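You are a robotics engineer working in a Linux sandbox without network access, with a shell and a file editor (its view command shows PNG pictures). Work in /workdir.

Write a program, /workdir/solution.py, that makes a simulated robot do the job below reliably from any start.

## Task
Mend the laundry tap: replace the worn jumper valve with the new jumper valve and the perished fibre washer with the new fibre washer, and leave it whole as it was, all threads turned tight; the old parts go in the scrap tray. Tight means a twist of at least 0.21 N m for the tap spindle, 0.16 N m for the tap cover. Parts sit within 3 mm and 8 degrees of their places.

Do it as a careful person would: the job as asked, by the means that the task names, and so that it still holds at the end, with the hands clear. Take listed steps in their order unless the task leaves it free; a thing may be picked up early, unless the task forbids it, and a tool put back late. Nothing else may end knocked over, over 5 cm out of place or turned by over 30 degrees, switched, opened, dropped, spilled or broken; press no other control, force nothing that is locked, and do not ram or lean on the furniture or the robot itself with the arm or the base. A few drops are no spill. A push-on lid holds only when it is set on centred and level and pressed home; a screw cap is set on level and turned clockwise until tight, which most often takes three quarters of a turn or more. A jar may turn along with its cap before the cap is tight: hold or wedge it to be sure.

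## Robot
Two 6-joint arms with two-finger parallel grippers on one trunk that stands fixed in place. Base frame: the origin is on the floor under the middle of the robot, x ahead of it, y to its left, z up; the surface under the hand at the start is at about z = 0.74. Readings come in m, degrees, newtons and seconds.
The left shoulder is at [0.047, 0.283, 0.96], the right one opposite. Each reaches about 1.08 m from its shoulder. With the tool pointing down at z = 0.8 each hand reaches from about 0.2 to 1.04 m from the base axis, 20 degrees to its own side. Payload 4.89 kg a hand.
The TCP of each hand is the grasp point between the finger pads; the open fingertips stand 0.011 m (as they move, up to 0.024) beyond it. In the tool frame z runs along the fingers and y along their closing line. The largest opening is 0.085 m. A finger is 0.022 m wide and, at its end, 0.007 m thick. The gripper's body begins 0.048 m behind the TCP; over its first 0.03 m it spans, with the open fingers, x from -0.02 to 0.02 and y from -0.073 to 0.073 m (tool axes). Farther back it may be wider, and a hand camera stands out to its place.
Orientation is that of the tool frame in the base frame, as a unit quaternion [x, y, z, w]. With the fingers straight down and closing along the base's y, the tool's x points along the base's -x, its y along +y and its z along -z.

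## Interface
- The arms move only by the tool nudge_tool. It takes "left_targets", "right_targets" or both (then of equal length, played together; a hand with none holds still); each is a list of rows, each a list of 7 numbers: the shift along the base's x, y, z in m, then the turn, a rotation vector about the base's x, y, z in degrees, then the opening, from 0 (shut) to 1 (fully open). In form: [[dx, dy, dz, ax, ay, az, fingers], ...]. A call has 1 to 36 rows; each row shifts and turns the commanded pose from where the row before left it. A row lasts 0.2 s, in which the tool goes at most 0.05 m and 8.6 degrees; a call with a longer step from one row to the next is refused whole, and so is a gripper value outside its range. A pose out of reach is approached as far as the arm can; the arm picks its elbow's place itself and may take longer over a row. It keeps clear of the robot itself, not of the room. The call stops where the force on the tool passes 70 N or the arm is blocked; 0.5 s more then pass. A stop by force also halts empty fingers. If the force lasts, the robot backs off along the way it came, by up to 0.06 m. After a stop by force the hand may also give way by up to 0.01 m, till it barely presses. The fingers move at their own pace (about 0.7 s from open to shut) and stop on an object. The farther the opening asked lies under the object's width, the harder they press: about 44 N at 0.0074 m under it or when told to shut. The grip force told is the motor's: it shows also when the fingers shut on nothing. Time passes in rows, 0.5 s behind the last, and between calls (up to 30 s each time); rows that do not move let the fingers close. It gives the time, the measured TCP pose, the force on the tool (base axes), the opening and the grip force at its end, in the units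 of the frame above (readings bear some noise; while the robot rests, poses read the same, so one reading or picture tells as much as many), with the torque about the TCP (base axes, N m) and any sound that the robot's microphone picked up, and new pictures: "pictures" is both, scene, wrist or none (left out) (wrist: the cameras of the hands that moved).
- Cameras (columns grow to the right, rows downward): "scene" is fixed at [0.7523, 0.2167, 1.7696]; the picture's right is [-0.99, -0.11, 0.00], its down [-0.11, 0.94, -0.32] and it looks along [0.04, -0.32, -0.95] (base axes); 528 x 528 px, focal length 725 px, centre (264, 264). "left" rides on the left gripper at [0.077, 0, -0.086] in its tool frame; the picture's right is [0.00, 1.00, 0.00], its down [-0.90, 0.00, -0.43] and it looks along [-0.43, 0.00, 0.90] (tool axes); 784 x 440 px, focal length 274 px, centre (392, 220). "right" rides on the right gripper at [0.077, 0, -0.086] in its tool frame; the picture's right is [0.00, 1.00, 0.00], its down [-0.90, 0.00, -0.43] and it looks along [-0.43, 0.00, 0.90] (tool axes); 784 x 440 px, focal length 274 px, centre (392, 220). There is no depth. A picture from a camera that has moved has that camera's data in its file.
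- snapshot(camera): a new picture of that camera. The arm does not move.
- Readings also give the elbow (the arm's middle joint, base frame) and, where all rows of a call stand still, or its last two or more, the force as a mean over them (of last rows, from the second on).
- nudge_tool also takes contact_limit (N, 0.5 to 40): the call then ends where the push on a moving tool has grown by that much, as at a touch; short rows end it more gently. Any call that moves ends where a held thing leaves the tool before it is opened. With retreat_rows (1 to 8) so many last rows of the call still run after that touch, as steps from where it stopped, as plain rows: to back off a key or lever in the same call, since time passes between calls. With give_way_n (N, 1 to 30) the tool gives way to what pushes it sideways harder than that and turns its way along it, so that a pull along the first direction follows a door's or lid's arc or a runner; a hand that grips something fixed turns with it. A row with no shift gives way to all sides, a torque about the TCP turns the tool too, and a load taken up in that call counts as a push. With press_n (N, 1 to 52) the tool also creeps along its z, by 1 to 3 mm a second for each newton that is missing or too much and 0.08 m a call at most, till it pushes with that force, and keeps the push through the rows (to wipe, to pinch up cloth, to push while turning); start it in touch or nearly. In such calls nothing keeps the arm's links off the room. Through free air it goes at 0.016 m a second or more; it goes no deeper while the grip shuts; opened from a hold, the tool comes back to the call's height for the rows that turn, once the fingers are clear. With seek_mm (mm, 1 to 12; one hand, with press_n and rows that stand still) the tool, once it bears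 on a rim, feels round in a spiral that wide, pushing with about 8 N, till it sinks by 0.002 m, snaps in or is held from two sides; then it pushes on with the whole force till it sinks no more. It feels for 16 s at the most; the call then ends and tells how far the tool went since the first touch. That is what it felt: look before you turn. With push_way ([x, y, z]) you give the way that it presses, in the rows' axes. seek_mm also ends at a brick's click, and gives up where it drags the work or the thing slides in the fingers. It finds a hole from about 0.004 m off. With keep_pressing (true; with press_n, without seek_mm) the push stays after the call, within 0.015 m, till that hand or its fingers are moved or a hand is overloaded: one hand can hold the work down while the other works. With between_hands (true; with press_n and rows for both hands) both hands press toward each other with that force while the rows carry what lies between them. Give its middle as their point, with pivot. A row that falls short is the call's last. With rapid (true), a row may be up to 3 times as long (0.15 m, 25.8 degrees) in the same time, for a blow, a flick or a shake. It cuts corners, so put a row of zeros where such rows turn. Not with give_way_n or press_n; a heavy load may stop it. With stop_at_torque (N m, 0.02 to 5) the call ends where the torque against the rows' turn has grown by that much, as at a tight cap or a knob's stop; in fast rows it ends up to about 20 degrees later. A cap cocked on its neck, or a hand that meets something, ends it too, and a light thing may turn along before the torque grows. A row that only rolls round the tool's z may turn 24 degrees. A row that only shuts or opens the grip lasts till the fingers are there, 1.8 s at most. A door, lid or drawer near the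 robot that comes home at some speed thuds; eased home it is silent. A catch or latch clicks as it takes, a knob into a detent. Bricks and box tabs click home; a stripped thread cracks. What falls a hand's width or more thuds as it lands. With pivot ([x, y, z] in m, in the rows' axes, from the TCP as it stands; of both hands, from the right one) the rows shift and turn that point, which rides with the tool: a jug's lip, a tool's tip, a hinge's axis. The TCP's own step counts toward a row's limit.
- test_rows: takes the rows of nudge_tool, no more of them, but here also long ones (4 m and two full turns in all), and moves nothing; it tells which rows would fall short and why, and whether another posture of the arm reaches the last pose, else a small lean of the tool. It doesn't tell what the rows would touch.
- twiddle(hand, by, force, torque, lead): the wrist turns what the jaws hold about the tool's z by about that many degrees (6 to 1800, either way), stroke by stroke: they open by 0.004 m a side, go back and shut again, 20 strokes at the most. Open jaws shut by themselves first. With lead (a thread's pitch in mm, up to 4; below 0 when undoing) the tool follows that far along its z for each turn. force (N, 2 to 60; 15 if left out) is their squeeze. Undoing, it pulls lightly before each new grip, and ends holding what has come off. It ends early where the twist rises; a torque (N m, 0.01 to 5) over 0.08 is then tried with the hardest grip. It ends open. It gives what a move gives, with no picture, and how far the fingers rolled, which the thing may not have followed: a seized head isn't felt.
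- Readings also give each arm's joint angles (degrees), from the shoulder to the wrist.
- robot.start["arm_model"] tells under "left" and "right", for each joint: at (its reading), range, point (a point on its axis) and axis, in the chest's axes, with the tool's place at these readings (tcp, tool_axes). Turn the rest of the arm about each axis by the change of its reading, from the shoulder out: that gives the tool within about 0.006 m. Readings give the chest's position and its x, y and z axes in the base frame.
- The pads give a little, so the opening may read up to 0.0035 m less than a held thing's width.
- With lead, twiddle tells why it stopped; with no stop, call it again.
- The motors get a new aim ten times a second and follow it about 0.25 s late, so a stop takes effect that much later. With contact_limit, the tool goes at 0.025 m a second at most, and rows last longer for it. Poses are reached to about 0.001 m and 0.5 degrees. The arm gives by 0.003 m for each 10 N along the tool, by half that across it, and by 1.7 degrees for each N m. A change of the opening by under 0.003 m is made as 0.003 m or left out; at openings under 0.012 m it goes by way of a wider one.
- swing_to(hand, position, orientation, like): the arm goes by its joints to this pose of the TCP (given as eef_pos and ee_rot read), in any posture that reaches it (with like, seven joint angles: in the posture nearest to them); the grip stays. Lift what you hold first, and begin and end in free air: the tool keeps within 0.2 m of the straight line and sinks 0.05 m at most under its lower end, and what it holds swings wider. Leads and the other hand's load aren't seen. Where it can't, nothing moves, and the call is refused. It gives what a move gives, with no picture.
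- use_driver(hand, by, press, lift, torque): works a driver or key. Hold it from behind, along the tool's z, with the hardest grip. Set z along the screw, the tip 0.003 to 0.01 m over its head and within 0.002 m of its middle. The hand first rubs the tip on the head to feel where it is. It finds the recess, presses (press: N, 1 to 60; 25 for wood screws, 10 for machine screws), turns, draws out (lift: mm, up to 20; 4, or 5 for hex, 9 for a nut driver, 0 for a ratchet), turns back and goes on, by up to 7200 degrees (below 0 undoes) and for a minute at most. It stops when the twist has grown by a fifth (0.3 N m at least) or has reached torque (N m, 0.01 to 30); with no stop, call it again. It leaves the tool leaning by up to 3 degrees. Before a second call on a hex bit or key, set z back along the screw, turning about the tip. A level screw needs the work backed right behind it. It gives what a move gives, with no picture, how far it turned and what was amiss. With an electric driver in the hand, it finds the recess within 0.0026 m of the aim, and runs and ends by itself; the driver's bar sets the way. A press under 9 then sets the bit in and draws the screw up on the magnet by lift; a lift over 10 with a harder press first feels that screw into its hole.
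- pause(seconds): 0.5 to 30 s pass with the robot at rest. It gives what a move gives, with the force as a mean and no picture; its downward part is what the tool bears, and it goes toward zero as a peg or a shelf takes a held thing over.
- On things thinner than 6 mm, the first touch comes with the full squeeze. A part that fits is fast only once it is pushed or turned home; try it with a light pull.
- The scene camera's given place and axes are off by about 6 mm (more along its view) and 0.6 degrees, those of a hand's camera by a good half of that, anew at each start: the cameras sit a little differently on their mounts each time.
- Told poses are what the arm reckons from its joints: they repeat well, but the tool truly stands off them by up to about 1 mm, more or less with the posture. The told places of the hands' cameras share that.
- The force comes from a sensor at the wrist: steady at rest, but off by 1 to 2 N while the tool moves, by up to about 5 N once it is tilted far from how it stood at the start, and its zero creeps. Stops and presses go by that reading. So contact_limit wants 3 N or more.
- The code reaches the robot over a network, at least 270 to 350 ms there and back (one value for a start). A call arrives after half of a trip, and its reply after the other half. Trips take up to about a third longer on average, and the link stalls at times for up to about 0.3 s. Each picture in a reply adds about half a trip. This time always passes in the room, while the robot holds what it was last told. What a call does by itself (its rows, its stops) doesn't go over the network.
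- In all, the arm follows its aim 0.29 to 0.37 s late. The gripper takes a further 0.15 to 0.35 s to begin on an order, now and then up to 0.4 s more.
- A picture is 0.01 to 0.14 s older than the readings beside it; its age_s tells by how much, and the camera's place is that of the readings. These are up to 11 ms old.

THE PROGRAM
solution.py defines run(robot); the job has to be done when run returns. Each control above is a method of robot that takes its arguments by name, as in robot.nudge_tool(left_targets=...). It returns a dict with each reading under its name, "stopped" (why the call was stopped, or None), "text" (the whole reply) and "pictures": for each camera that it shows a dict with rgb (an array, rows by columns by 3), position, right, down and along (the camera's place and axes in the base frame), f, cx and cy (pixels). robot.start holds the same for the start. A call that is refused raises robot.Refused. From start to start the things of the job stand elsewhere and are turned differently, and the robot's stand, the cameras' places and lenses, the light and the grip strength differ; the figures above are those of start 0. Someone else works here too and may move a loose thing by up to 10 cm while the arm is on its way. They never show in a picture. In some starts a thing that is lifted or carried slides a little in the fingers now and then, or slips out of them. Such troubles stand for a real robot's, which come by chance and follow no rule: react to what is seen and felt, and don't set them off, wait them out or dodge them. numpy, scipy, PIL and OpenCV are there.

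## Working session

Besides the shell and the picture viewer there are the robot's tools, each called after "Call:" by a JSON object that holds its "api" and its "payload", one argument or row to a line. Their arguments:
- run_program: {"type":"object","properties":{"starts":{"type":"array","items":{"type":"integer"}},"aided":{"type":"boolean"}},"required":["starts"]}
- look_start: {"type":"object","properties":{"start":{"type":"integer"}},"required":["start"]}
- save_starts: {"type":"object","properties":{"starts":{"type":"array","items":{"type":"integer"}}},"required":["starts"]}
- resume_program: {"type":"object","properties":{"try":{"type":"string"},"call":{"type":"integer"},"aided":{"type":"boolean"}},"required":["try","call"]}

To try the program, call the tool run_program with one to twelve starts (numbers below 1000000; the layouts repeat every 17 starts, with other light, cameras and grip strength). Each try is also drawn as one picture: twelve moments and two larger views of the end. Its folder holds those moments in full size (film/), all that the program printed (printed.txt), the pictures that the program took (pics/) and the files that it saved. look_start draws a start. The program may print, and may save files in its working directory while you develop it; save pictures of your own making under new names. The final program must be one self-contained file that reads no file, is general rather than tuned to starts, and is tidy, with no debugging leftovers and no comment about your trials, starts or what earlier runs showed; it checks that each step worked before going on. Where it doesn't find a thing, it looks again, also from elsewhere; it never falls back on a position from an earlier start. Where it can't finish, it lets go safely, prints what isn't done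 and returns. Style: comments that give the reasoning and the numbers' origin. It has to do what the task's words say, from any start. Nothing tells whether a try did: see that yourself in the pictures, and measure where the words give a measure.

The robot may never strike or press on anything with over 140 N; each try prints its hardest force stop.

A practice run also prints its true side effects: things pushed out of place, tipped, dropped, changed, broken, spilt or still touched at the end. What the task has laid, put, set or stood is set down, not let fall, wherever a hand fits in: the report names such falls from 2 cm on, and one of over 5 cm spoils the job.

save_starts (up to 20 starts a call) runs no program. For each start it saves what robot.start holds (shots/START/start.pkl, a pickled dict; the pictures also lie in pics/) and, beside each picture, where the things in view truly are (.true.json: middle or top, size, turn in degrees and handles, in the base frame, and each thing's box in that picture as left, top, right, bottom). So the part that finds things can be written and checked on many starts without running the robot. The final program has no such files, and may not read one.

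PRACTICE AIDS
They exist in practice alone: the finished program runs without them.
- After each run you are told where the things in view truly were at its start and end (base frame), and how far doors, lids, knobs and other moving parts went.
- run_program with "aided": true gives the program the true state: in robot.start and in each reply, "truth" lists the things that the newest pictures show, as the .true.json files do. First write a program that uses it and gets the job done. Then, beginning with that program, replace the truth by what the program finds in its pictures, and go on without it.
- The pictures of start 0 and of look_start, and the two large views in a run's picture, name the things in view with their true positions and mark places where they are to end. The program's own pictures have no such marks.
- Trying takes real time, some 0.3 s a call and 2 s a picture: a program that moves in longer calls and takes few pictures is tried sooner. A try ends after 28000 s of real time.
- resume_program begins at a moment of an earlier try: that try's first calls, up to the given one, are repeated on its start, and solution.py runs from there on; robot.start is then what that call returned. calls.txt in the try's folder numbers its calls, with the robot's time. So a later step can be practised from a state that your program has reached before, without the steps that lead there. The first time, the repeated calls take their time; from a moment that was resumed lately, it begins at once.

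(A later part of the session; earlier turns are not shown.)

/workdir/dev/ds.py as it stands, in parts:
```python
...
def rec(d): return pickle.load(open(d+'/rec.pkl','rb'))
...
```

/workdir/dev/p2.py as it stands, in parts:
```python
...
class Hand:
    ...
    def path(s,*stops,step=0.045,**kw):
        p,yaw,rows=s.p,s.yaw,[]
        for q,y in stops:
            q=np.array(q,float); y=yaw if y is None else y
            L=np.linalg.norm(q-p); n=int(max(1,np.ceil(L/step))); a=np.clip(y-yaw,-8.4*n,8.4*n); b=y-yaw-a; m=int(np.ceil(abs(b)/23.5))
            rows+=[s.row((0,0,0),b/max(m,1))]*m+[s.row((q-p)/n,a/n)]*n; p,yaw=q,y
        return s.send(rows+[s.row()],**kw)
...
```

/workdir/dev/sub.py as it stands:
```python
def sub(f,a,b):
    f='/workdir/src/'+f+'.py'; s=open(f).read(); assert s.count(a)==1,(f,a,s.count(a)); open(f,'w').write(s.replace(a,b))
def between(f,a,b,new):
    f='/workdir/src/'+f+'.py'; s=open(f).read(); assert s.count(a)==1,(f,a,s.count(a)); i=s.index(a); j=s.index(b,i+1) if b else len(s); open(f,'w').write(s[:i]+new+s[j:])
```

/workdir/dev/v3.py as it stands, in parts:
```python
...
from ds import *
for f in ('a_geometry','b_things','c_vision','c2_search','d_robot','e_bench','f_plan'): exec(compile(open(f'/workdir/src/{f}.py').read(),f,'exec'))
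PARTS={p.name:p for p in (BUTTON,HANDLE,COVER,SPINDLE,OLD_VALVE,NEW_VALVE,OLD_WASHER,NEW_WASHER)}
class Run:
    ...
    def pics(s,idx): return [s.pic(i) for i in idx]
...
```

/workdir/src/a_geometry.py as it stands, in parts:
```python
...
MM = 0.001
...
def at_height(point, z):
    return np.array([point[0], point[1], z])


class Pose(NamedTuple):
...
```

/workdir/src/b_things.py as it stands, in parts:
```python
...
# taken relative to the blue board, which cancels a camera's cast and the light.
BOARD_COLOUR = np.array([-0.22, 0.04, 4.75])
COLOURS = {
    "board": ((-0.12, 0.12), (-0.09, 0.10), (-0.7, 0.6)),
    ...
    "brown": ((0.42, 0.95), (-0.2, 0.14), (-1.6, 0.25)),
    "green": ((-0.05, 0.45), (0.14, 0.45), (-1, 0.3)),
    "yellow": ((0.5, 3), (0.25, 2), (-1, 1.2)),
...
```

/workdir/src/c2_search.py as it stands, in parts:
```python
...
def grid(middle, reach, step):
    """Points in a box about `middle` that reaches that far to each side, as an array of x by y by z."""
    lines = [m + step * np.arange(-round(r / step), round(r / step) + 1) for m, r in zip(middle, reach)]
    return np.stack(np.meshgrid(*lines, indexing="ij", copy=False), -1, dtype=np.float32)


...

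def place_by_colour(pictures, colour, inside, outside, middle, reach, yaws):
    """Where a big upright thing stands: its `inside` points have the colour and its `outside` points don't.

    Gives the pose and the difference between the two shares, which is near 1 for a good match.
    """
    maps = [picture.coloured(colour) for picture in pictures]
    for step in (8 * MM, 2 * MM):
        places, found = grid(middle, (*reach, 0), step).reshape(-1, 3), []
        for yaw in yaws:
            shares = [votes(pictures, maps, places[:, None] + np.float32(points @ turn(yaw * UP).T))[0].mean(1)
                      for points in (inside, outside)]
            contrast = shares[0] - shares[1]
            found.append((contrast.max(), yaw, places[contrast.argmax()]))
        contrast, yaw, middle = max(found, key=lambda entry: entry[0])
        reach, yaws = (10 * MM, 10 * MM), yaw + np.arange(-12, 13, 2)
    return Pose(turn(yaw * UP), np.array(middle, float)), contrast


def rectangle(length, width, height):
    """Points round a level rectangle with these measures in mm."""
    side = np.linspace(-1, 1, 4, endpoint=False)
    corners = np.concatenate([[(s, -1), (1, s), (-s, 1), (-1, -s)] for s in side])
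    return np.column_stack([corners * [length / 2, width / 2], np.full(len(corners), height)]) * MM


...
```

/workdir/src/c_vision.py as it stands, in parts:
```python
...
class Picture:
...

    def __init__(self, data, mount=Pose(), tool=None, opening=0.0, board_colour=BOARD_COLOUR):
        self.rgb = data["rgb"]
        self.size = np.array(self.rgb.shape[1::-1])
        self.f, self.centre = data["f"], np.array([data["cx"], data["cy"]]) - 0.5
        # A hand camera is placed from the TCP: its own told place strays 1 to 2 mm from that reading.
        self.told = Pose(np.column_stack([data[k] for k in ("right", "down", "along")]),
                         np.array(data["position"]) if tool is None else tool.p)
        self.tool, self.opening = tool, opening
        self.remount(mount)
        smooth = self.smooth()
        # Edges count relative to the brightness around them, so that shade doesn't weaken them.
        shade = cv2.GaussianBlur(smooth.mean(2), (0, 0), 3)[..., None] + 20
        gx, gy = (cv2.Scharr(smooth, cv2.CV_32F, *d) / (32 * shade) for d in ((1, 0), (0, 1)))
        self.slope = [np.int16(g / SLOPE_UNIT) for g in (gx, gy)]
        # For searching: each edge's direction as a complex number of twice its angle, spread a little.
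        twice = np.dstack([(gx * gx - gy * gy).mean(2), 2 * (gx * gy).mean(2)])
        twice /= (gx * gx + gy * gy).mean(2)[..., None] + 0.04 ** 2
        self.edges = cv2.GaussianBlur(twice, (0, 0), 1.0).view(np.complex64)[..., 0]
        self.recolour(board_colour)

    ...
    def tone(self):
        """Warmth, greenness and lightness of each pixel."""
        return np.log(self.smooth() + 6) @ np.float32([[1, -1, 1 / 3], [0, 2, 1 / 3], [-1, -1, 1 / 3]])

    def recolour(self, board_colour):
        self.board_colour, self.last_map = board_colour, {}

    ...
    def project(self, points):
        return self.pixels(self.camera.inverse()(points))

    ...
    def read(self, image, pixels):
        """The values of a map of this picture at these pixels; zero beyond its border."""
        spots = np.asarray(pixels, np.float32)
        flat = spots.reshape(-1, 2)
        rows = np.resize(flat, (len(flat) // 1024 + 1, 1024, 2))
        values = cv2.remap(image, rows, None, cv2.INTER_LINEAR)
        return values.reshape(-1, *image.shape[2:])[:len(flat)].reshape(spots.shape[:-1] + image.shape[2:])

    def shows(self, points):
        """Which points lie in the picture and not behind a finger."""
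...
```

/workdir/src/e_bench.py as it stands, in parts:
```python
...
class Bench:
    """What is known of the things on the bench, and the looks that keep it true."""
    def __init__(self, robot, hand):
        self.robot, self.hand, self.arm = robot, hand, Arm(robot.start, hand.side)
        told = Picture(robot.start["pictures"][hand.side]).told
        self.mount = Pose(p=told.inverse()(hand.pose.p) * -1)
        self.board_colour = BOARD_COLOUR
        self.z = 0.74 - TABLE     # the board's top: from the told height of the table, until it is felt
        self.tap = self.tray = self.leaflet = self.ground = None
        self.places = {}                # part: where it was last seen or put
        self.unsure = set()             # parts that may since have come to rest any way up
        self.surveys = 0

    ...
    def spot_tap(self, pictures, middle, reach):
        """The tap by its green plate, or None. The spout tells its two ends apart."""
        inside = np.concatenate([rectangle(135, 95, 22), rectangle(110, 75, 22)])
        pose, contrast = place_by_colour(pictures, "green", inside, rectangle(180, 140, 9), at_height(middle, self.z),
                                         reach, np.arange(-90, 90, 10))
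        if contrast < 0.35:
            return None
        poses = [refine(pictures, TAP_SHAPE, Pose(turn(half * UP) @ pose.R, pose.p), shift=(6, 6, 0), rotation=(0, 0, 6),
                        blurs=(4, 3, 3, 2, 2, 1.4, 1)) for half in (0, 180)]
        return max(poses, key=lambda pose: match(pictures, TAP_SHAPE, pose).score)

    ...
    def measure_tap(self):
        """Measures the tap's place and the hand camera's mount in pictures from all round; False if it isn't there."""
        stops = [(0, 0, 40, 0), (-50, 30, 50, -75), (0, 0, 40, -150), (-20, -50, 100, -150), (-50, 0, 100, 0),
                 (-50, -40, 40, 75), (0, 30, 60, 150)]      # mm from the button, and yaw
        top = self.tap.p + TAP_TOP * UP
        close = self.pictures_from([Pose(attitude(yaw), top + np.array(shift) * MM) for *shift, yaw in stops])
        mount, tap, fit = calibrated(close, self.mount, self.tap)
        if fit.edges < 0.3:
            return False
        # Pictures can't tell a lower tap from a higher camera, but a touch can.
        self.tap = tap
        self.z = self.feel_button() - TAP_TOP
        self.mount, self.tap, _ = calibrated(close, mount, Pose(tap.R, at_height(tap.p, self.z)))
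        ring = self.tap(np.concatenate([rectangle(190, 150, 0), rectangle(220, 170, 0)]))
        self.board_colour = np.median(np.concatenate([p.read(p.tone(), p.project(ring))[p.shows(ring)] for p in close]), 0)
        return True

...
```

View /tmp/o.png

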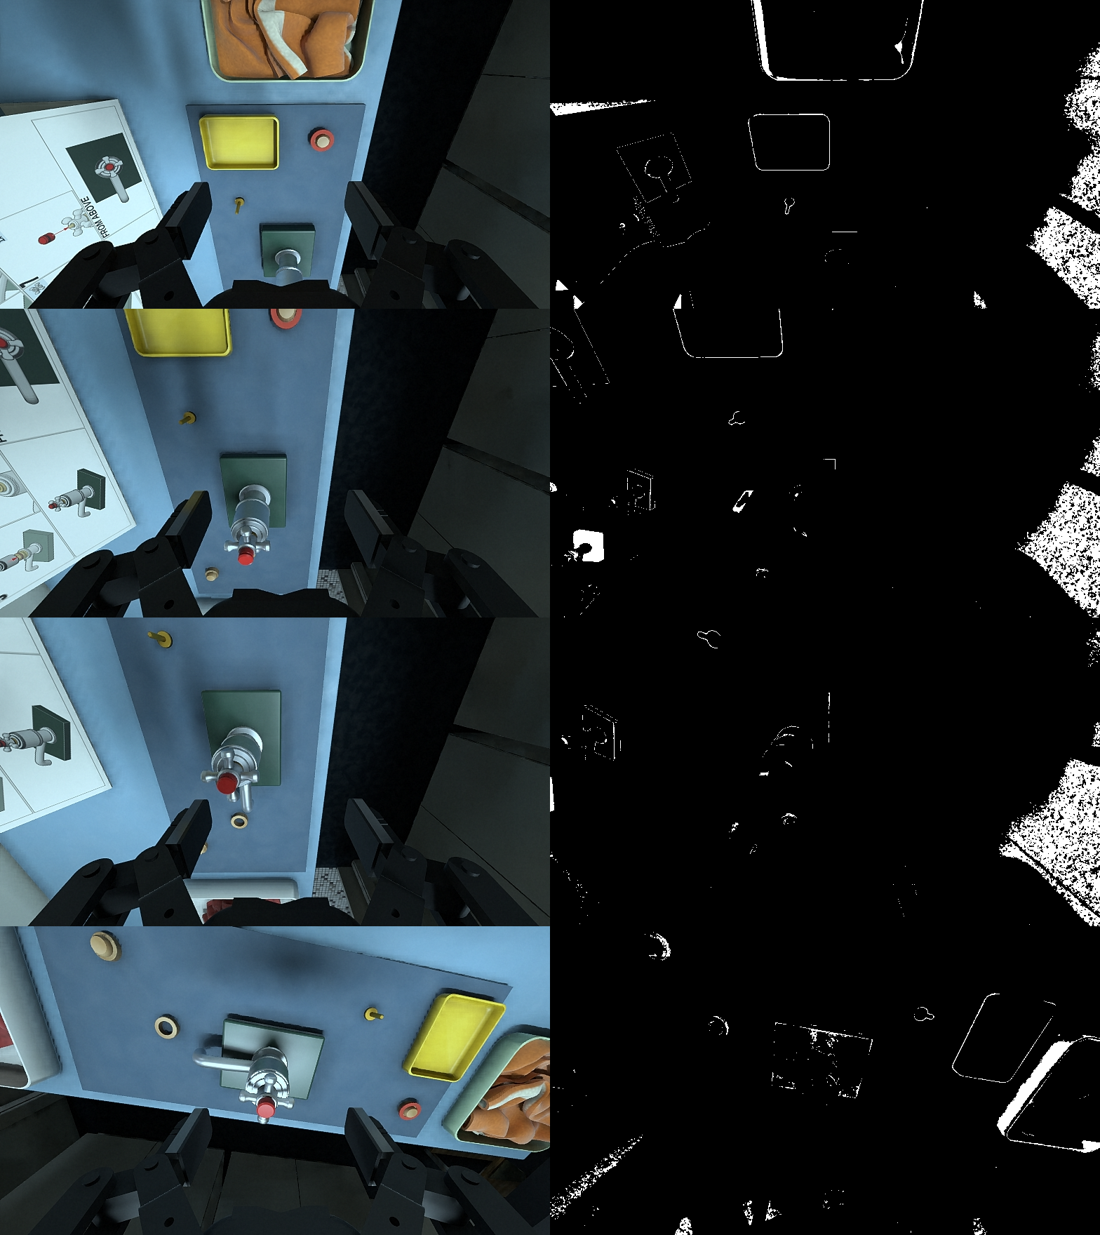

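```bash
cd /workdir && cat dev/ds.py; cat > /tmp/a2.py <<'E'
exec(open('/workdir/dev/v3.py').read())
seen={}
for d in sorted(glob.glob('/workdir/runs/*_start*')):
    if not os.path.exists(d+'/rec.pkl'): continue
    st=int(d.split('start')[-1].split('_')[0])
    try:
        R=rec(d)
        if 'bc' not in R[-1] or R[0]['cam']!='scene': continue
        seen[st]=d
    except Exception as e: pass
print(len(seen))
out=[]
for st,d in sorted(seen.items()):
    try: r=Run(os.path.basename(d))
    except Exception as e: print(st,'x',e); continue
    t=r.R[-1]['tap']; tap=Pose(*t)
    if st==265: tap=Pose(p=np.array([0.82,-0.168,0.749]))
    P=r.pics(range(0,9))
    def med(PP,pts): return np.median(np.concatenate([p.read(p.tone(),p.project(pts))[p.shows(pts)] for p in PP]),0)
    ring=tap(np.concatenate([rectangle(190,150,0),rectangle(220,170,0)])); pl=tap(np.concatenate([rectangle(135,95,22),rectangle(110,75,22)]))
    print(st,os.path.basename(d)[:3],'bc',r.bc,'survey board',med(P[1:],ring),'plate-board',med(P[1:],pl)-med(P[1:],ring),'scene',med(P[:1],ring),med(P[:1],pl)-med(P[:1],ring))
E
timeout 500 python -u /tmp/a2.py
```

```text
import pickle,glob,numpy as np,cv2
from PIL import Image
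def rec(d): return pickle.load(open(d+'/rec.pkl','rb'))
def T(r): return {t['name']:t for t in r['truth']}
def proj(c,P):
    q=np.atleast_2d(P)-c['position']; z=q@c['along']
    return np.stack([c['cx']+c['f']*(q@c['right'])/z,c['cy']+c['f']*(q@c['down'])/z],-1)
def crop(c,P,half,sc=2):
    u,v=proj(c,P)[0]; im=Image.fromarray(c['rgb']).crop((int(u)-half,int(v)-half,int(u)+half,int(v)+half))
    return np.array(im.resize((int(2*half*sc),)*2,Image.LANCZOS))
def mont(ims,cols,out='/tmp/m.png'):
    h=max(i.shape[0] for i in ims); w=max(i.shape[1] for i in ims)
    M=np.zeros((h*((len(ims)+cols-1)//cols),w*cols,3),np.uint8)
    for k,i in enumerate(ims):
        if i.ndim==2: i=np.dstack([i]*3)
        M[(k//cols)*h:(k//cols)*h+i.shape[0],(k%cols)*w:(k%cols)*w+i.shape[1]]=i
    Image.fromarray(M).save(out)
def rect(c,o,ex,ey,hx,hy,ppm=7,grid=5):
    gx=np.arange(-hx*ppm,hx*ppm)/ppm; gy=np.arange(hy*ppm,-hy*ppm,-1)/ppm
    X,Y=np.meshgrid(gx,gy); P=np.array(o)+(X[...,None]*np.array(ex)+Y[...,None]*np.array(ey))/1000
    uv=(proj(c,P.reshape(-1,3))-0.5).reshape(*X.shape,2).astype(np.float32)
    im=cv2.remap(c['rgb'],uv[...,0],uv[...,1],cv2.INTER_CUBIC)
    for x in range(-(hx//grid)*grid,hx,grid):
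        for y in range(-(hy//grid)*grid,hy,grid):
            u,v=int((x+hx)*ppm),int((hy-y)*ppm); im[max(v-1,0):v+1,max(u-1,0):u+1]=(0,255,0) if x and y else (255,0,255)
    return im
58
0 029 bc [-0.18  0.05  4.6 ] survey board [-0.19  0.05  4.62] plate-board [ 0.23  0.18 -0.16] scene [-0.24  0.05  4.64] [ 0.19  0.29 -0.29]
3 029 bc [-0.26  0.02  4.77] survey board [-0.26  0.02  4.8 ] plate-board [ 0.22  0.18 -0.2 ] scene [-0.34  0.02  4.79] [ 0.19  0.3  -0.25]
9 029 bc [-0.21  0.07  4.82] survey board [-0.22  0.07  4.86] plate-board [ 0.22  0.16 -0.16] scene [-0.13  0.06  4.74] [ 0.16  0.12 -0.3 ]
15 029 bc [-0.37  0.06  4.88] survey board [-0.37  0.06  4.84] plate-board [ 0.21  0.17 -0.19] scene [-0.39  0.03  4.79] [ 0.2   0.24 -0.2 ]
17 030 bc [-0.17  0.06  4.56] survey board [-0.17  0.05  4.53] plate-board [ 0.22  0.16 -0.07] scene [-0.14  0.01  4.44] [ 0.18  0.33 -0.31]
20 030 bc [-0.31  0.05  4.86] survey board [-0.31  0.05  4.86] plate-board [ 0.22  0.17 -0.19] scene [-0.34  0.06  4.77] [ 0.19  0.29 -0.32]
21 030 bc [-0.17  0.06  4.73] survey board [-0.17  0.06  4.75] plate-board [ 0.2   0.22 -0.19] scene [-0.11  0.04  4.81] [ 0.23  0.17 -0.  ]
22 030 bc [-0.23  0.04  4.73] survey board [-0.23  0.05  4.78] plate-board [ 0.21  0.19 -0.22] scene [-0.32  0.06  4.61] [ 0.19  0.29 -0.23]
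23 030 bc [-0.2  -0.01  4.69] survey board [-0.2 -0.   4.7] plate-board [ 0.22  0.18 -0.16] scene [-0.33  0.06  4.73] [ 0.19  0.3  -0.25]
24 030 bc [-0.17  0.03  4.99] survey board [-0.17  0.04  4.98] plate-board [ 0.21  0.16 -0.16] scene [-0.19  0.05  5.04] [ 0.16  0.37 -0.34]
26 030 bc [-0.29  0.05  4.65] survey board [-0.29  0.05  4.67] plate-board [ 0.21  0.2  -0.19] scene [-0.28  0.05  4.74] [ 0.18  0.21 -0.19]
32 030 bc [-0.2   0.03  4.84] survey board [-0.2   0.03  4.86] plate-board [ 0.21  0.16 -0.19] scene [-0.16  0.02  4.77] [ 0.21  0.23 -0.18]
205 032 bc [-0.25  0.03  4.66] survey board [-0.25  0.03  4.67] plate-board [ 0.22  0.19 -0.18] scene [-0.26  0.04  4.77] [ 0.16  0.37 -0.35]
206 032 bc [-0.15  0.09  4.6 ] survey board [-0.15  0.09  4.62] plate-board [ 0.22  0.16 -0.11] scene [-0.19  0.07  4.54] [ 0.15  0.26 -0.28]
212 032 bc [-0.24  0.03  4.53] survey board [-0.24  0.02  4.53] plate-board [ 0.22  0.17 -0.14] scene [-0.23  0.01  4.61] [ 0.19  0.3  -0.27]
213 032 bc [-0.15  0.02  4.47] survey board [-0.15  0.01  4.53] plate-board [ 0.22  0.15 -0.12] scene [-0.17  0.02  4.47] [ 0.2   0.25 -0.24]
214 032 bc [-0.15 -0.01  4.81] survey board [-0.16 -0.01  4.79] plate-board [ 0.22  0.17 -0.16] scene [-0.19  0.01  4.65] [ 0.2   0.28 -0.22]
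216 032 bc [-0.24 -0.05  5.02] survey board [-0.24 -0.05  4.97] plate-board [ 0.2   0.15 -0.19] scene [-0.29  0.04  4.87] [ 0.2   0.25 -0.22]
218 032 bc [-0.17  0.07  4.59] survey board [-0.18  0.07  4.63] plate-board [ 0.21  0.17 -0.12] scene [-0.17  0.04  4.63] [ 0.2   0.28 -0.23]
219 032 bc [-0.23  0.    4.87] survey board [-0.23  0.    4.9 ] plate-board [ 0.21  0.18 -0.21] scene [-0.36  0.01  4.83] [ 0.2   0.27 -0.25]
220 032 bc [-0.24  0.01  4.78] survey board [-0.24  0.01  4.83] plate-board [ 0.21  0.19 -0.11] scene [-0.28  0.03  4.4 ] [ 0.2   0.31 -0.3 ]
230 032 bc [-0.37 -0.01  4.64] survey board [-0.37 -0.01  4.69] plate-board [ 0.22  0.16 -0.12] scene [-0.45  0.    4.4 ] [ 0.2   0.25 -0.17]
240 033 bc [-0.36  0.04  4.53] survey board [-0.36  0.04  4.57] plate-board [ 0.21  0.18 -0.09] scene [-0.3   0.02  4.46] [ 0.21  0.22 -0.2 ]
241 033 bc [-0.34  0.06  4.93] survey board [-0.34  0.06  4.94] plate-board [ 0.2   0.22 -0.24] scene [-0.33  0.06  4.67] [ 0.18  0.33 -0.33]
242 033 bc [-0.1   0.03  4.47] survey board [-0.1   0.03  4.52] plate-board [ 0.21  0.18 -0.1 ] scene [-0.14  0.04  4.5 ] [ 0.19  0.3  -0.27]
243 033 bc [-0.08  0.03  4.85] survey board [-0.08  0.03  4.85] plate-board [ 0.22  0.16 -0.12] scene [-0.15  0.05  4.56] [ 0.16  0.38 -0.33]
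244 033 bc [-0.17  0.05  4.89] survey board [-0.16  0.06  4.91] plate-board [ 0.21  0.16 -0.13] scene [-0.17  0.06  4.74] [ 0.2   0.28 -0.26]
245 033 bc [-0.18  0.01  4.95] survey board [-0.18  0.01  4.98] plate-board [ 0.2   0.19 -0.19] scene [-0.28  0.05  4.94] [ 0.19  0.27 -0.25]
246 033 bc [-0.21  0.05  4.85] survey board [-0.21  0.06  4.86] plate-board [ 0.21  0.21 -0.21] scene [-0.27  0.06  4.71] [ 0.19  0.32 -0.29]
247 033 bc [-0.29  0.08  4.91] survey board [-0.29  0.08  4.94] plate-board [ 0.22  0.12 -0.13] scene [-0.31  0.06  4.79] [ 0.2   0.2  -0.13]
248 033 bc [-0.26  0.03  5.23] survey board [-0.26  0.03  5.24] plate-board [ 0.2   0.16 -0.18] scene [-0.25  0.03  5.  ] [ 0.15  0.37 -0.4 ]
249 033 bc [-0.18  0.06  4.5 ] survey board [-0.18  0.06  4.53] plate-board [ 0.22  0.15 -0.09] scene [-0.33  0.1   4.54] [ 0.18  0.28 -0.28]
250 033 bc [-0.42  0.07  4.81] survey board [-0.42  0.08  4.82] plate-board [ 0.21  0.17 -0.18] scene [-0.27  0.03  4.75] [ 0.18  0.3  -0.28]
251 033 bc [-0.23  0.06  4.62] survey board [-0.23  0.06  4.66] plate-board [ 0.21  0.2  -0.17] scene [-0.25  0.06  4.56] [ 0.17  0.31 -0.26]
252 034 bc [-0.25  0.01  4.59] survey board [-0.25  0.01  4.61] plate-board [ 0.22  0.17 -0.13] scene [-0.29 -0.03  4.66] [ 0.2   0.22 -0.21]
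253 034 bc [-0.16  0.02  4.61] survey board [-0.16  0.02  4.64] plate-board [ 0.22  0.16 -0.17] scene [-0.26  0.03  4.77] [ 0.2   0.26 -0.2 ]
254 034 bc [-0.18  0.04  4.83] survey board [-0.18  0.04  4.8 ] plate-board [ 0.22  0.2  -0.19] scene [-0.25  0.03  4.69] [ 0.19  0.33 -0.33]
255 034 bc [-0.24  0.06  4.81] survey board [-0.24  0.06  4.9 ] plate-board [ 0.22  0.17 -0.15] scene [-0.26  0.04  4.8 ] [ 0.21  0.27 -0.19]
256 034 bc [-0.35  0.05  4.75] survey board [-0.35  0.05  4.75] plate-board [ 0.21  0.2  -0.2 ] scene [-0.2  -0.04  4.77] [ 0.2   0.27 -0.27]
257 034 bc [-0.25  0.01  4.7 ] survey board [-0.25  0.01  4.73] plate-board [ 0.22  0.18 -0.17] scene [-0.22 -0.01  4.62] [ 0.2   0.29 -0.27]
258 034 bc [-0.26  0.04  4.74] survey board [-0.26  0.05  4.78] plate-board [ 0.21  0.2  -0.21] scene [-0.23  0.02  4.53] [ 0.18  0.37 -0.31]
259 034 bc [-0.11  0.07  4.84] survey board [-0.11  0.07  4.83] plate-board [ 0.21  0.2  -0.21] scene [-0.1   0.07  4.83] [ 0.2   0.23 -0.19]
260 034 bc [-0.2   0.03  4.96] survey board [-0.2   0.03  5.  ] plate-board [ 0.2   0.2  -0.26] scene [-0.21  0.02  4.95] [ 0.18  0.31 -0.29]
261 034 bc [-0.28  0.03  4.6 ] survey board [-0.28  0.03  4.64] plate-board [ 0.22  0.16 -0.12] scene [-0.33  0.05  4.64] [ 0.21  0.27 -0.18]
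262 034 bc [-0.26  0.05  4.81] survey board [-0.26  0.05  4.87] plate-board [ 0.22  0.16 -0.16] scene [-0.29  0.05  4.73] [ 0.2   0.24 -0.26]
263 034 bc [-0.24  0.04  4.72] survey board [-0.24  0.04  4.75] plate-board [ 0.22  0.17 -0.16] scene [-0.26  0.03  4.82] [ 0.2   0.23 -0.19]
264 035 bc [-0.15  0.06  4.7 ] survey board [-0.15  0.06  4.73] plate-board [ 0.22  0.17 -0.17] scene [-0.24  0.08  4.77] [ 0.19  0.27 -0.23]
265 035 bc [-0.22  0.04  4.75] survey board [-0.54  0.13  4.75] plate-board [ 0.2   0.16 -0.19] scene [-0.27  0.03  4.8 ] [ 0.19  0.28 -0.29]
266 035 bc [-0.23  0.02  4.75] survey board [-0.23  0.02  4.77] plate-board [ 0.22  0.2  -0.19] scene [-0.33  0.06  4.67] [ 0.21  0.25 -0.23]
267 035 bc [-0.21  0.02  4.93] survey board [-0.21  0.01  4.91] plate-board [ 0.21  0.2  -0.23] scene [-0.24  0.02  4.72] [ 0.19  0.27 -0.28]
268 035 bc [-0.34 -0.04  4.81] survey board [-0.34 -0.04  4.84] plate-board [ 0.21  0.2  -0.21] scene [-0.29 -0.02  4.83] [ 0.2   0.24 -0.24]
269 035 bc [-0.37  0.06  4.73] survey board [-0.37  0.05  4.73] plate-board [ 0.21  0.21 -0.2 ] scene [-0.3   0.    4.49] [ 0.19  0.27 -0.26]
270 035 bc [-0.26  0.04  4.75] survey board [-0.26  0.04  4.74] plate-board [ 0.21  0.21 -0.19] scene [-0.16  0.01  4.83] [ 0.21  0.24 -0.16]
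271 035 bc [-0.26  0.01  4.87] survey board [-0.25  0.01  4.88] plate-board [ 0.21  0.22 -0.23] scene [-0.27  0.01  4.87] [ 0.18  0.3  -0.28]
272 035 bc [-0.26  0.04  5.09] survey board [-0.26  0.04  5.11] plate-board [ 0.2   0.2  -0.18] scene [-0.17  0.01  4.7 ] [ 0.19  0.3  -0.3 ]
273 035 bc [-0.25  0.04  4.48] survey board [-0.25  0.04  4.54] plate-board [ 0.22  0.18 -0.14] scene [-0.24  0.03  4.52] [ 0.21  0.27 -0.25]
274 035 bc [-0.18  0.04  4.8 ] survey board [-0.18  0.04  4.82] plate-board [ 0.23  0.15 -0.14] scene [-0.26  0.07  4.78] [ 0.18  0.35 -0.31]
275 035 bc [-0.15  0.02  4.71] survey board [-0.15  0.02  4.72] plate-board [ 0.22  0.21 -0.16] scene [-0.17  0.03  4.72] [ 0.12  0.03 -0.18]
```

```bash
cd /workdir && cp -r src /tmp/src_bak_1800 && ls shots | tr '\n' ' ' && cat > /tmp/e.py <<'E'
exec(open('/workdir/dev/sub.py').read())
sub('b_things','''BOARD_COLOUR = np.array([-0.22, 0.04, 4.75])
''','')
sub('b_things','"green": ((-0.05, 0.45), (0.14, 0.45), (-1, 0.3))','"green": ((0.08, 0.4), (0.09, 0.5), (-1, 0.3))')
sub('c_vision','board_colour=BOARD_COLOUR','board_colour=None')
sub('c2_search','''def place_by_colour(''','''def tones_at(pictures, points):
    return np.concatenate([p.read(p.tone(), p.project(points))[p.shows(points)] for p in pictures])


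def guess_board_colour(pictures, middle, reach):
    """Tells the pictures the board's colour before its place is known: it is the bluest of the big lit surfaces."""
    tones = tones_at(pictures, grid(middle, (*reach, 0), 0.01).reshape(-1, 3))
    lit = tones[tones[:, 2] > np.percentile(tones[:, 2], 75) - 1]
    for picture in pictures:
        picture.recolour(np.median(lit[lit[:, 0] <= np.median(lit[:, 0])], 0))


def place_by_colour(''')
sub('e_bench','''        self.board_colour = BOARD_COLOUR
''','')
sub('e_bench','self.tap = self.tray = self.leaflet = self.ground = None','self.board_colour = self.tap = self.tray = self.leaflet = self.ground = None')
sub('e_bench','''        inside = np.concatenate([rectangle(135, 95, 22), rectangle(110, 75, 22)])
        pose, contrast = place_by_colour(pictures, "green", inside, rectangle(180, 140, 9), at_height(middle, self.z),
                                         reach, np.arange(-90, 90, 10))
''','''        middle, inside = at_height(middle, self.z), np.concatenate([rectangle(135, 95, 22), rectangle(110, 75, 22)])
        if self.board_colour is None:
            guess_board_colour(pictures, middle, reach)
        pose, contrast = place_by_colour(pictures, "green", inside, rectangle(180, 140, 9), middle, reach,
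                                         np.arange(-90, 90, 10))
''')
sub('e_bench','np.median(np.concatenate([p.read(p.tone(), p.project(ring))[p.shows(ring)] for p in close]), 0)','np.median(tones_at(close, ring), 0)')
E
python /tmp/e.py; cat > /tmp/a3.py <<'E'
exec(open('/workdir/dev/v3.py').read())
seen={}
for d in sorted(glob.glob('/workdir/runs/03*_start*')):
    if os.path.exists(d+'/rec.pkl'): seen[int(d.split('start')[-1].split('_')[0])]=d
_p=place_by_colour; C=[]
def place_by_colour(*a): r=_p(*a); C.append(r[1]); return r
for st,d in sorted(seen.items()):
    try: r=Run(os.path.basename(d))
    except Exception as e: print(st,'x',e); continue
    tap=Pose(*r.R[-1]['tap'])
    if st==265: tap=Pose(p=np.array([0.82,-0.168,0.749]))
    r.mount=Pose(*r.R[0]['mount']); P=r.pics(range(0,9)); b=Bench.__new__(Bench); b.z=0.749; b.board_colour=None
    s=b.spot_tap(P[:1],np.array([0.7,-0.1,0.749]),(0.35,0.4)); t=b.spot_tap(P[1:],s.p if s else np.array([0.7,-0.1,0.749]),(0.2,0.2))
    print(st,'scene',P[0].board_colour,'%.2f'%C[-2],s and (s.p-tap.p)[:2]/MM,s and round(s.yaw-tap.yaw),'survey',P[1].board_colour-r.bc,'%.2f'%C[-1],t and (t.p-tap.p)[:2]/MM,t and round(t.yaw-tap.yaw))
E
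timeout 550 python -u /tmp/a3.py
```

```text
0 1 10 1009 1015 11 12 123456 13 14 15 16 17 18 19 2 26 3 32 4 43 49 5 5000 5001 5002 6 60 66 7 8 9 17 scene [-0.16  0.05  4.59] 0.82 [7.59 7.49] 1 survey [-0.02  0.01  0.01] 0.67 [-0.3 -1.5] 1
20 scene [-0.34  0.07  4.8 ] 0.84 [13.53  1.58] 1 survey [-0.02  0.01  0.  ] 0.55 [-4.77  2.96] 1
21 scene [-0.13  0.08  4.88] 0.89 [-4.35  0.13] 0 survey [-0.01  0.    0.04] 0.59 [-4.08 -1.71] 1
22 scene [-0.33  0.07  4.7 ] 0.88 [-12.34  -5.07] 1 survey [-0.01  0.01  0.07] 0.60 [-0.52  3.24] 1
23 scene [-0.33  0.08  4.77] 0.88 [-3.16 -7.44] 1 survey [-0.01  0.01  0.02] 0.61 [-2.29 -0.9 ] 1
24 scene [-0.22  0.09  5.2 ] 0.81 [-0.25 -4.25] 1 survey [-0.02  0.01 -0.01] 0.60 [0.59 1.95] 0
26 scene [-0.28  0.06  4.78] 0.93 [-15.78  13.37] 0 survey [-0.02  0.    0.02] 0.62 [ 1.09 -4.77] 0
32 scene [-0.16  0.04  4.82] 0.94 [-8.03 -6.74] -1 survey [-0.02  0.01  0.03] 0.62 [-0.89 -0.07] 1
205 scene [-0.26  0.06  4.86] 0.78 [-3.8  -5.22] 1 survey [-0.02  0.01  0.03] 0.63 [ 0.05 -1.63] 1
206 scene [-0.21  0.11  4.86] 0.73 [ -5.33 -16.88] 2 survey [-0.02  0.01  0.09] 0.63 [-5.58  2.89] 1
212 scene [-0.24  0.05  4.82] 0.88 [-3.08 -2.46] 1 survey [-0.01  0.01  0.07] 0.69 [-0.13 -0.15] 0
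213 scene [-0.18  0.06  4.73] 0.93 [12.55 -7.95] 0 survey [-0.02  0.01  0.14] 0.63 [-0.68  1.76] 1
214 scene [-0.2   0.04  4.72] 0.89 [11.51 -6.78] 1 survey [-0.02  0.01  0.  ] 0.63 [ 1.04 -0.73] 0
216 scene [-0.3   0.05  4.9 ] 0.91 [13.65 -2.52] 0 survey [-0.03  0.01 -0.11] 0.58 [ 2.74 -2.03] 0
218 scene [-0.17  0.07  4.83] 0.90 [-8.23 -1.54] -1 survey [-0.01  0.01  0.11] 0.66 [ 2.43 -0.1 ] 0
219 scene [-0.35  0.02  4.87] 0.90 [-9.97  5.86] 0 survey [-0.01  0.01  0.01] 0.63 [ 0.22 -1.79] 1
220 scene [-0.29  0.06  4.55] 0.85 [-1.23  9.63] 0 survey [-0.01  0.01  0.07] 0.68 [-2.47 -0.17] 1
230 scene [-0.46  0.01  4.56] 0.84 [-8.3  -5.54] 0 survey [-0.01  0.01  0.09] 0.63 [-2.91 -2.3 ] 0
240 scene [-0.3   0.07  4.76] 0.91 [-11.51  -4.61] 0 survey [-0.02  0.01  0.09] 0.65 [0.02 0.08] 1
241 scene [-0.33  0.08  4.72] 0.89 [-4.78  1.91] 1 survey [-0.02  0.01 -0.01] 0.60 [-0.1   0.95] 1
242 scene [-0.15  0.08  4.71] 0.89 [-5.33 11.18] 0 survey [-0.01  0.01  0.11] 0.64 [-4.04  0.42] 0
243 scene [-0.17  0.1   4.77] 0.74 [ 8.53 -3.45] 0 survey [-0.02  0.01  0.02] 0.64 [-1.65 -2.2 ] 0
244 scene [-0.17  0.09  4.86] 0.90 [-5.8  -9.47] 0 survey [-0.01  0.01  0.06] 0.65 [-2.16  0.26] 1
245 scene [-0.28  0.06  4.97] 0.91 [-8.35  6.63] 2 survey [-0.02  0.01  0.04] 0.60 [-1.69  2.47] 1
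246 scene [-0.28  0.11  4.82] 0.90 [-0.71  3.21] 0 survey [-0.01  0.01  0.01] 0.64 [-1.27 -1.46] 1
247 scene [-0.32  0.07  4.82] 0.90 [ -3.53 -14.65] 0 survey [-0.02  0.01  0.02] 0.60 [-2.34 -1.87] 0
248 scene [-0.26  0.06  5.06] 0.76 [-12.64   0.  ] 1 survey [-0.02  0.01 -0.01] 0.56 [-1.43 -1.78] 1
249 scene [-0.34  0.13  4.77] 0.89 [13.29  2.31] 0 survey [-0.02  0.01  0.12] 0.65 [-1.63 -2.74] 2
250 scene [-0.28  0.04  4.82] 0.92 [-2.83  2.78] 0 survey [-0.01  0.01  0.03] 0.62 [-2.06 -1.8 ] 1
251 scene [-0.26  0.09  4.76] 0.87 [9.8  7.94] 0 survey [-0.02  0.01  0.08] 0.64 [ 2.05 -3.62] 0
252 scene [-0.3  -0.02  4.76] 0.90 [-3.47 -9.11] 0 survey [-0.02  0.01  0.05] 0.61 [-1.46 -0.48] 0
253 scene [-0.26  0.04  4.84] 0.91 [  3.17 -12.9 ] 0 survey [-0.01  0.01  0.06] 0.65 [-1.01 -3.52] 1
254 scene [-0.25  0.04  4.75] 0.85 [-4.46  1.63] 0 survey [-0.01  0.01 -0.04] 0.62 [-0.39  0.1 ] -1
255 scene [-0.26  0.09  4.91] 0.91 [ 9.86 -1.49] 0 survey [-0.01  0.01  0.09] 0.63 [-1.37 -3.28] 1
256 scene [-0.21 -0.02  4.83] 0.93 [ 4.9  -0.92] -1 survey [-0.02  0.01 -0.  ] 0.61 [ 0.29 -2.61] 1
257 scene [-0.23  0.03  4.8 ] 0.85 [-6.84 -4.51] -1 survey [-0.02  0.01  0.08] 0.66 [ 1.2  -0.13] 0
258 scene [-0.24  0.03  4.68] 0.81 [-1.96 -3.15] 0 survey [-0.02  0.01  0.07] 0.61 [7.01 2.45] 1
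259 scene [-0.11  0.1   4.96] 0.90 [ -8.02 -12.67] -1 survey [-0.01  0.01  0.01] 0.60 [-3.5  -3.24] 0
260 scene [-0.22  0.03  4.95] 0.88 [4.59 7.28] 1 survey [-0.02  0.01 -0.01] 0.58 [1.99 2.67] 0
261 scene [-0.33  0.07  4.75] 0.93 [-2.82 -2.03] 1 survey [-0.01  0.    0.05] 0.65 [ 0.72 -3.6 ] 0
262 scene [-0.31  0.07  4.77] 0.94 [ -0.52 -10.42] 0 survey [-0.02  0.01  0.07] 0.58 [-4.52  0.83] 0
263 scene [-0.25  0.04  4.89] 0.90 [ 14.2  -11.58] 1 survey [-0.01  0.01  0.05] 0.61 [-1.48 -3.04] 0
264 scene [-0.25  0.09  4.85] 0.90 [-16.84  -6.26] 0 survey [-0.02  0.    0.05] 0.64 [-1.05  3.04] 0
265 scene [-0.27  0.04  4.84] 0.88 [15.29 -3.04] 0 survey [-0.33  0.09  0.01] 0.55 [-5.21  4.02] 0
266 scene [-0.33  0.07  4.72] 0.93 [-1.54 -3.85] 0 survey [-0.02  0.01  0.03] 0.64 [-1.83 -1.49] 0
267 scene [-0.24  0.03  4.77] 0.94 [-0.34  4.61] -1 survey [-0.02  0.01 -0.04] 0.58 [-3.8   5.19] -1
268 scene [-0.3  -0.01  4.87] 0.94 [4.91 8.33] 1 survey [-0.02  0.   -0.01] 0.57 [-6.6  -2.13] -1
269 scene [-0.31  0.05  4.54] 0.88 [2.81 6.14] -1 survey [-0.01  0.    0.02] 0.62 [-4.59 -1.99] 0
270 scene [-0.16  0.03  4.9 ] 0.94 [-0.19 -1.93] 0 survey [-0.02  0.01 -0.  ] 0.64 [ 3.38 -1.52] 0
271 scene [-0.28  0.03  4.91] 0.90 [2.22 9.33] 0 survey [-0.01  0.01  0.01] 0.61 [5.63 2.25] 0
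272 scene [-0.18  0.06  4.74] 0.89 [-4.62  2.96] 0 survey [-0.01  0.01  0.01] 0.59 [-4.4   1.55] 0
273 scene [-0.25  0.07  4.71] 0.91 [3.43 2.93] 0 survey [-0.02  0.01  0.14] 0.67 [ 0.03 -0.  ] 1
274 scene [-0.27  0.09  4.83] 0.90 [  0.4  -10.14] 0 survey [-0.02  0.01  0.01] 0.59 [-1.48 -1.55] 0
275 scene [-0.19  0.04  4.78] 0.82 [-9.18 18.78] 0 survey [-0.01  0.01  0.02] 0.65 [-2.21 -2.71] 0
```

Call:
{"api": "save_starts", "payload": {
  "starts": [300,301,302,303,304,305,306,307,308,309,310,311,312,313,314,315,316,317,318,319]
}}

```text
shots/300: start.pkl, pics/000_scene.true.json, pics/000_right.true.json, pics/000_left.true.json
shots/301: start.pkl, pics/000_scene.true.json, pics/000_right.true.json, pics/000_left.true.json
shots/302: start.pkl, pics/000_scene.true.json, pics/000_right.true.json, pics/000_left.true.json
shots/303: start.pkl, pics/000_scene.true.json, pics/000_right.true.json, pics/000_left.true.json
shots/304: start.pkl, pics/000_scene.true.json, pics/000_right.true.json, pics/000_left.true.json
shots/305: start.pkl, pics/000_scene.true.json, pics/000_right.true.json, pics/000_left.true.json
shots/306: start.pkl, pics/000_scene.true.json, pics/000_right.true.json, pics/000_left.true.json
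shots/307: start.pkl, pics/000_scene.true.json, pics/000_right.true.json, pics/000_left.true.json
shots/308: start.pkl, pics/000_scene.true.json, pics/000_right.true.json, pics/000_left.true.json
shots/309: start.pkl, pics/000_scene.true.json, pics/000_right.true.json, pics/000_left.true.json
shots/310: start.pkl, pics/000_scene.true.json, pics/000_right.true.json, pics/000_left.true.json
shots/311: start.pkl, pics/000_scene.true.json, pics/000_right.true.json, pics/000_left.true.json
shots/312: start.pkl, pics/000_scene.true.json, pics/000_right.true.json, pics/000_left.true.json
shots/313: start.pkl, pics/000_scene.true.json, pics/000_right.true.json, pics/000_left.true.json
shots/314: start.pkl, pics/000_scene.true.json, pics/000_right.true.json, pics/000_left.true.json
shots/315: start.pkl, pics/000_scene.true.json, pics/000_right.true.json, pics/000_left.true.json
shots/316: start.pkl, pics/000_scene.true.json, pics/000_right.true.json, pics/000_left.true.json
shots/317: start.pkl, pics/000_scene.true.json, pics/000_right.true.json, pics/000_left.true.json
shots/318: start.pkl, pics/000_scene.true.json, pics/000_right.true.json, pics/000_left.true.json
shots/319: start.pkl, pics/000_scene.true.json, pics/000_right.true.json, pics/000_left.true.json
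```

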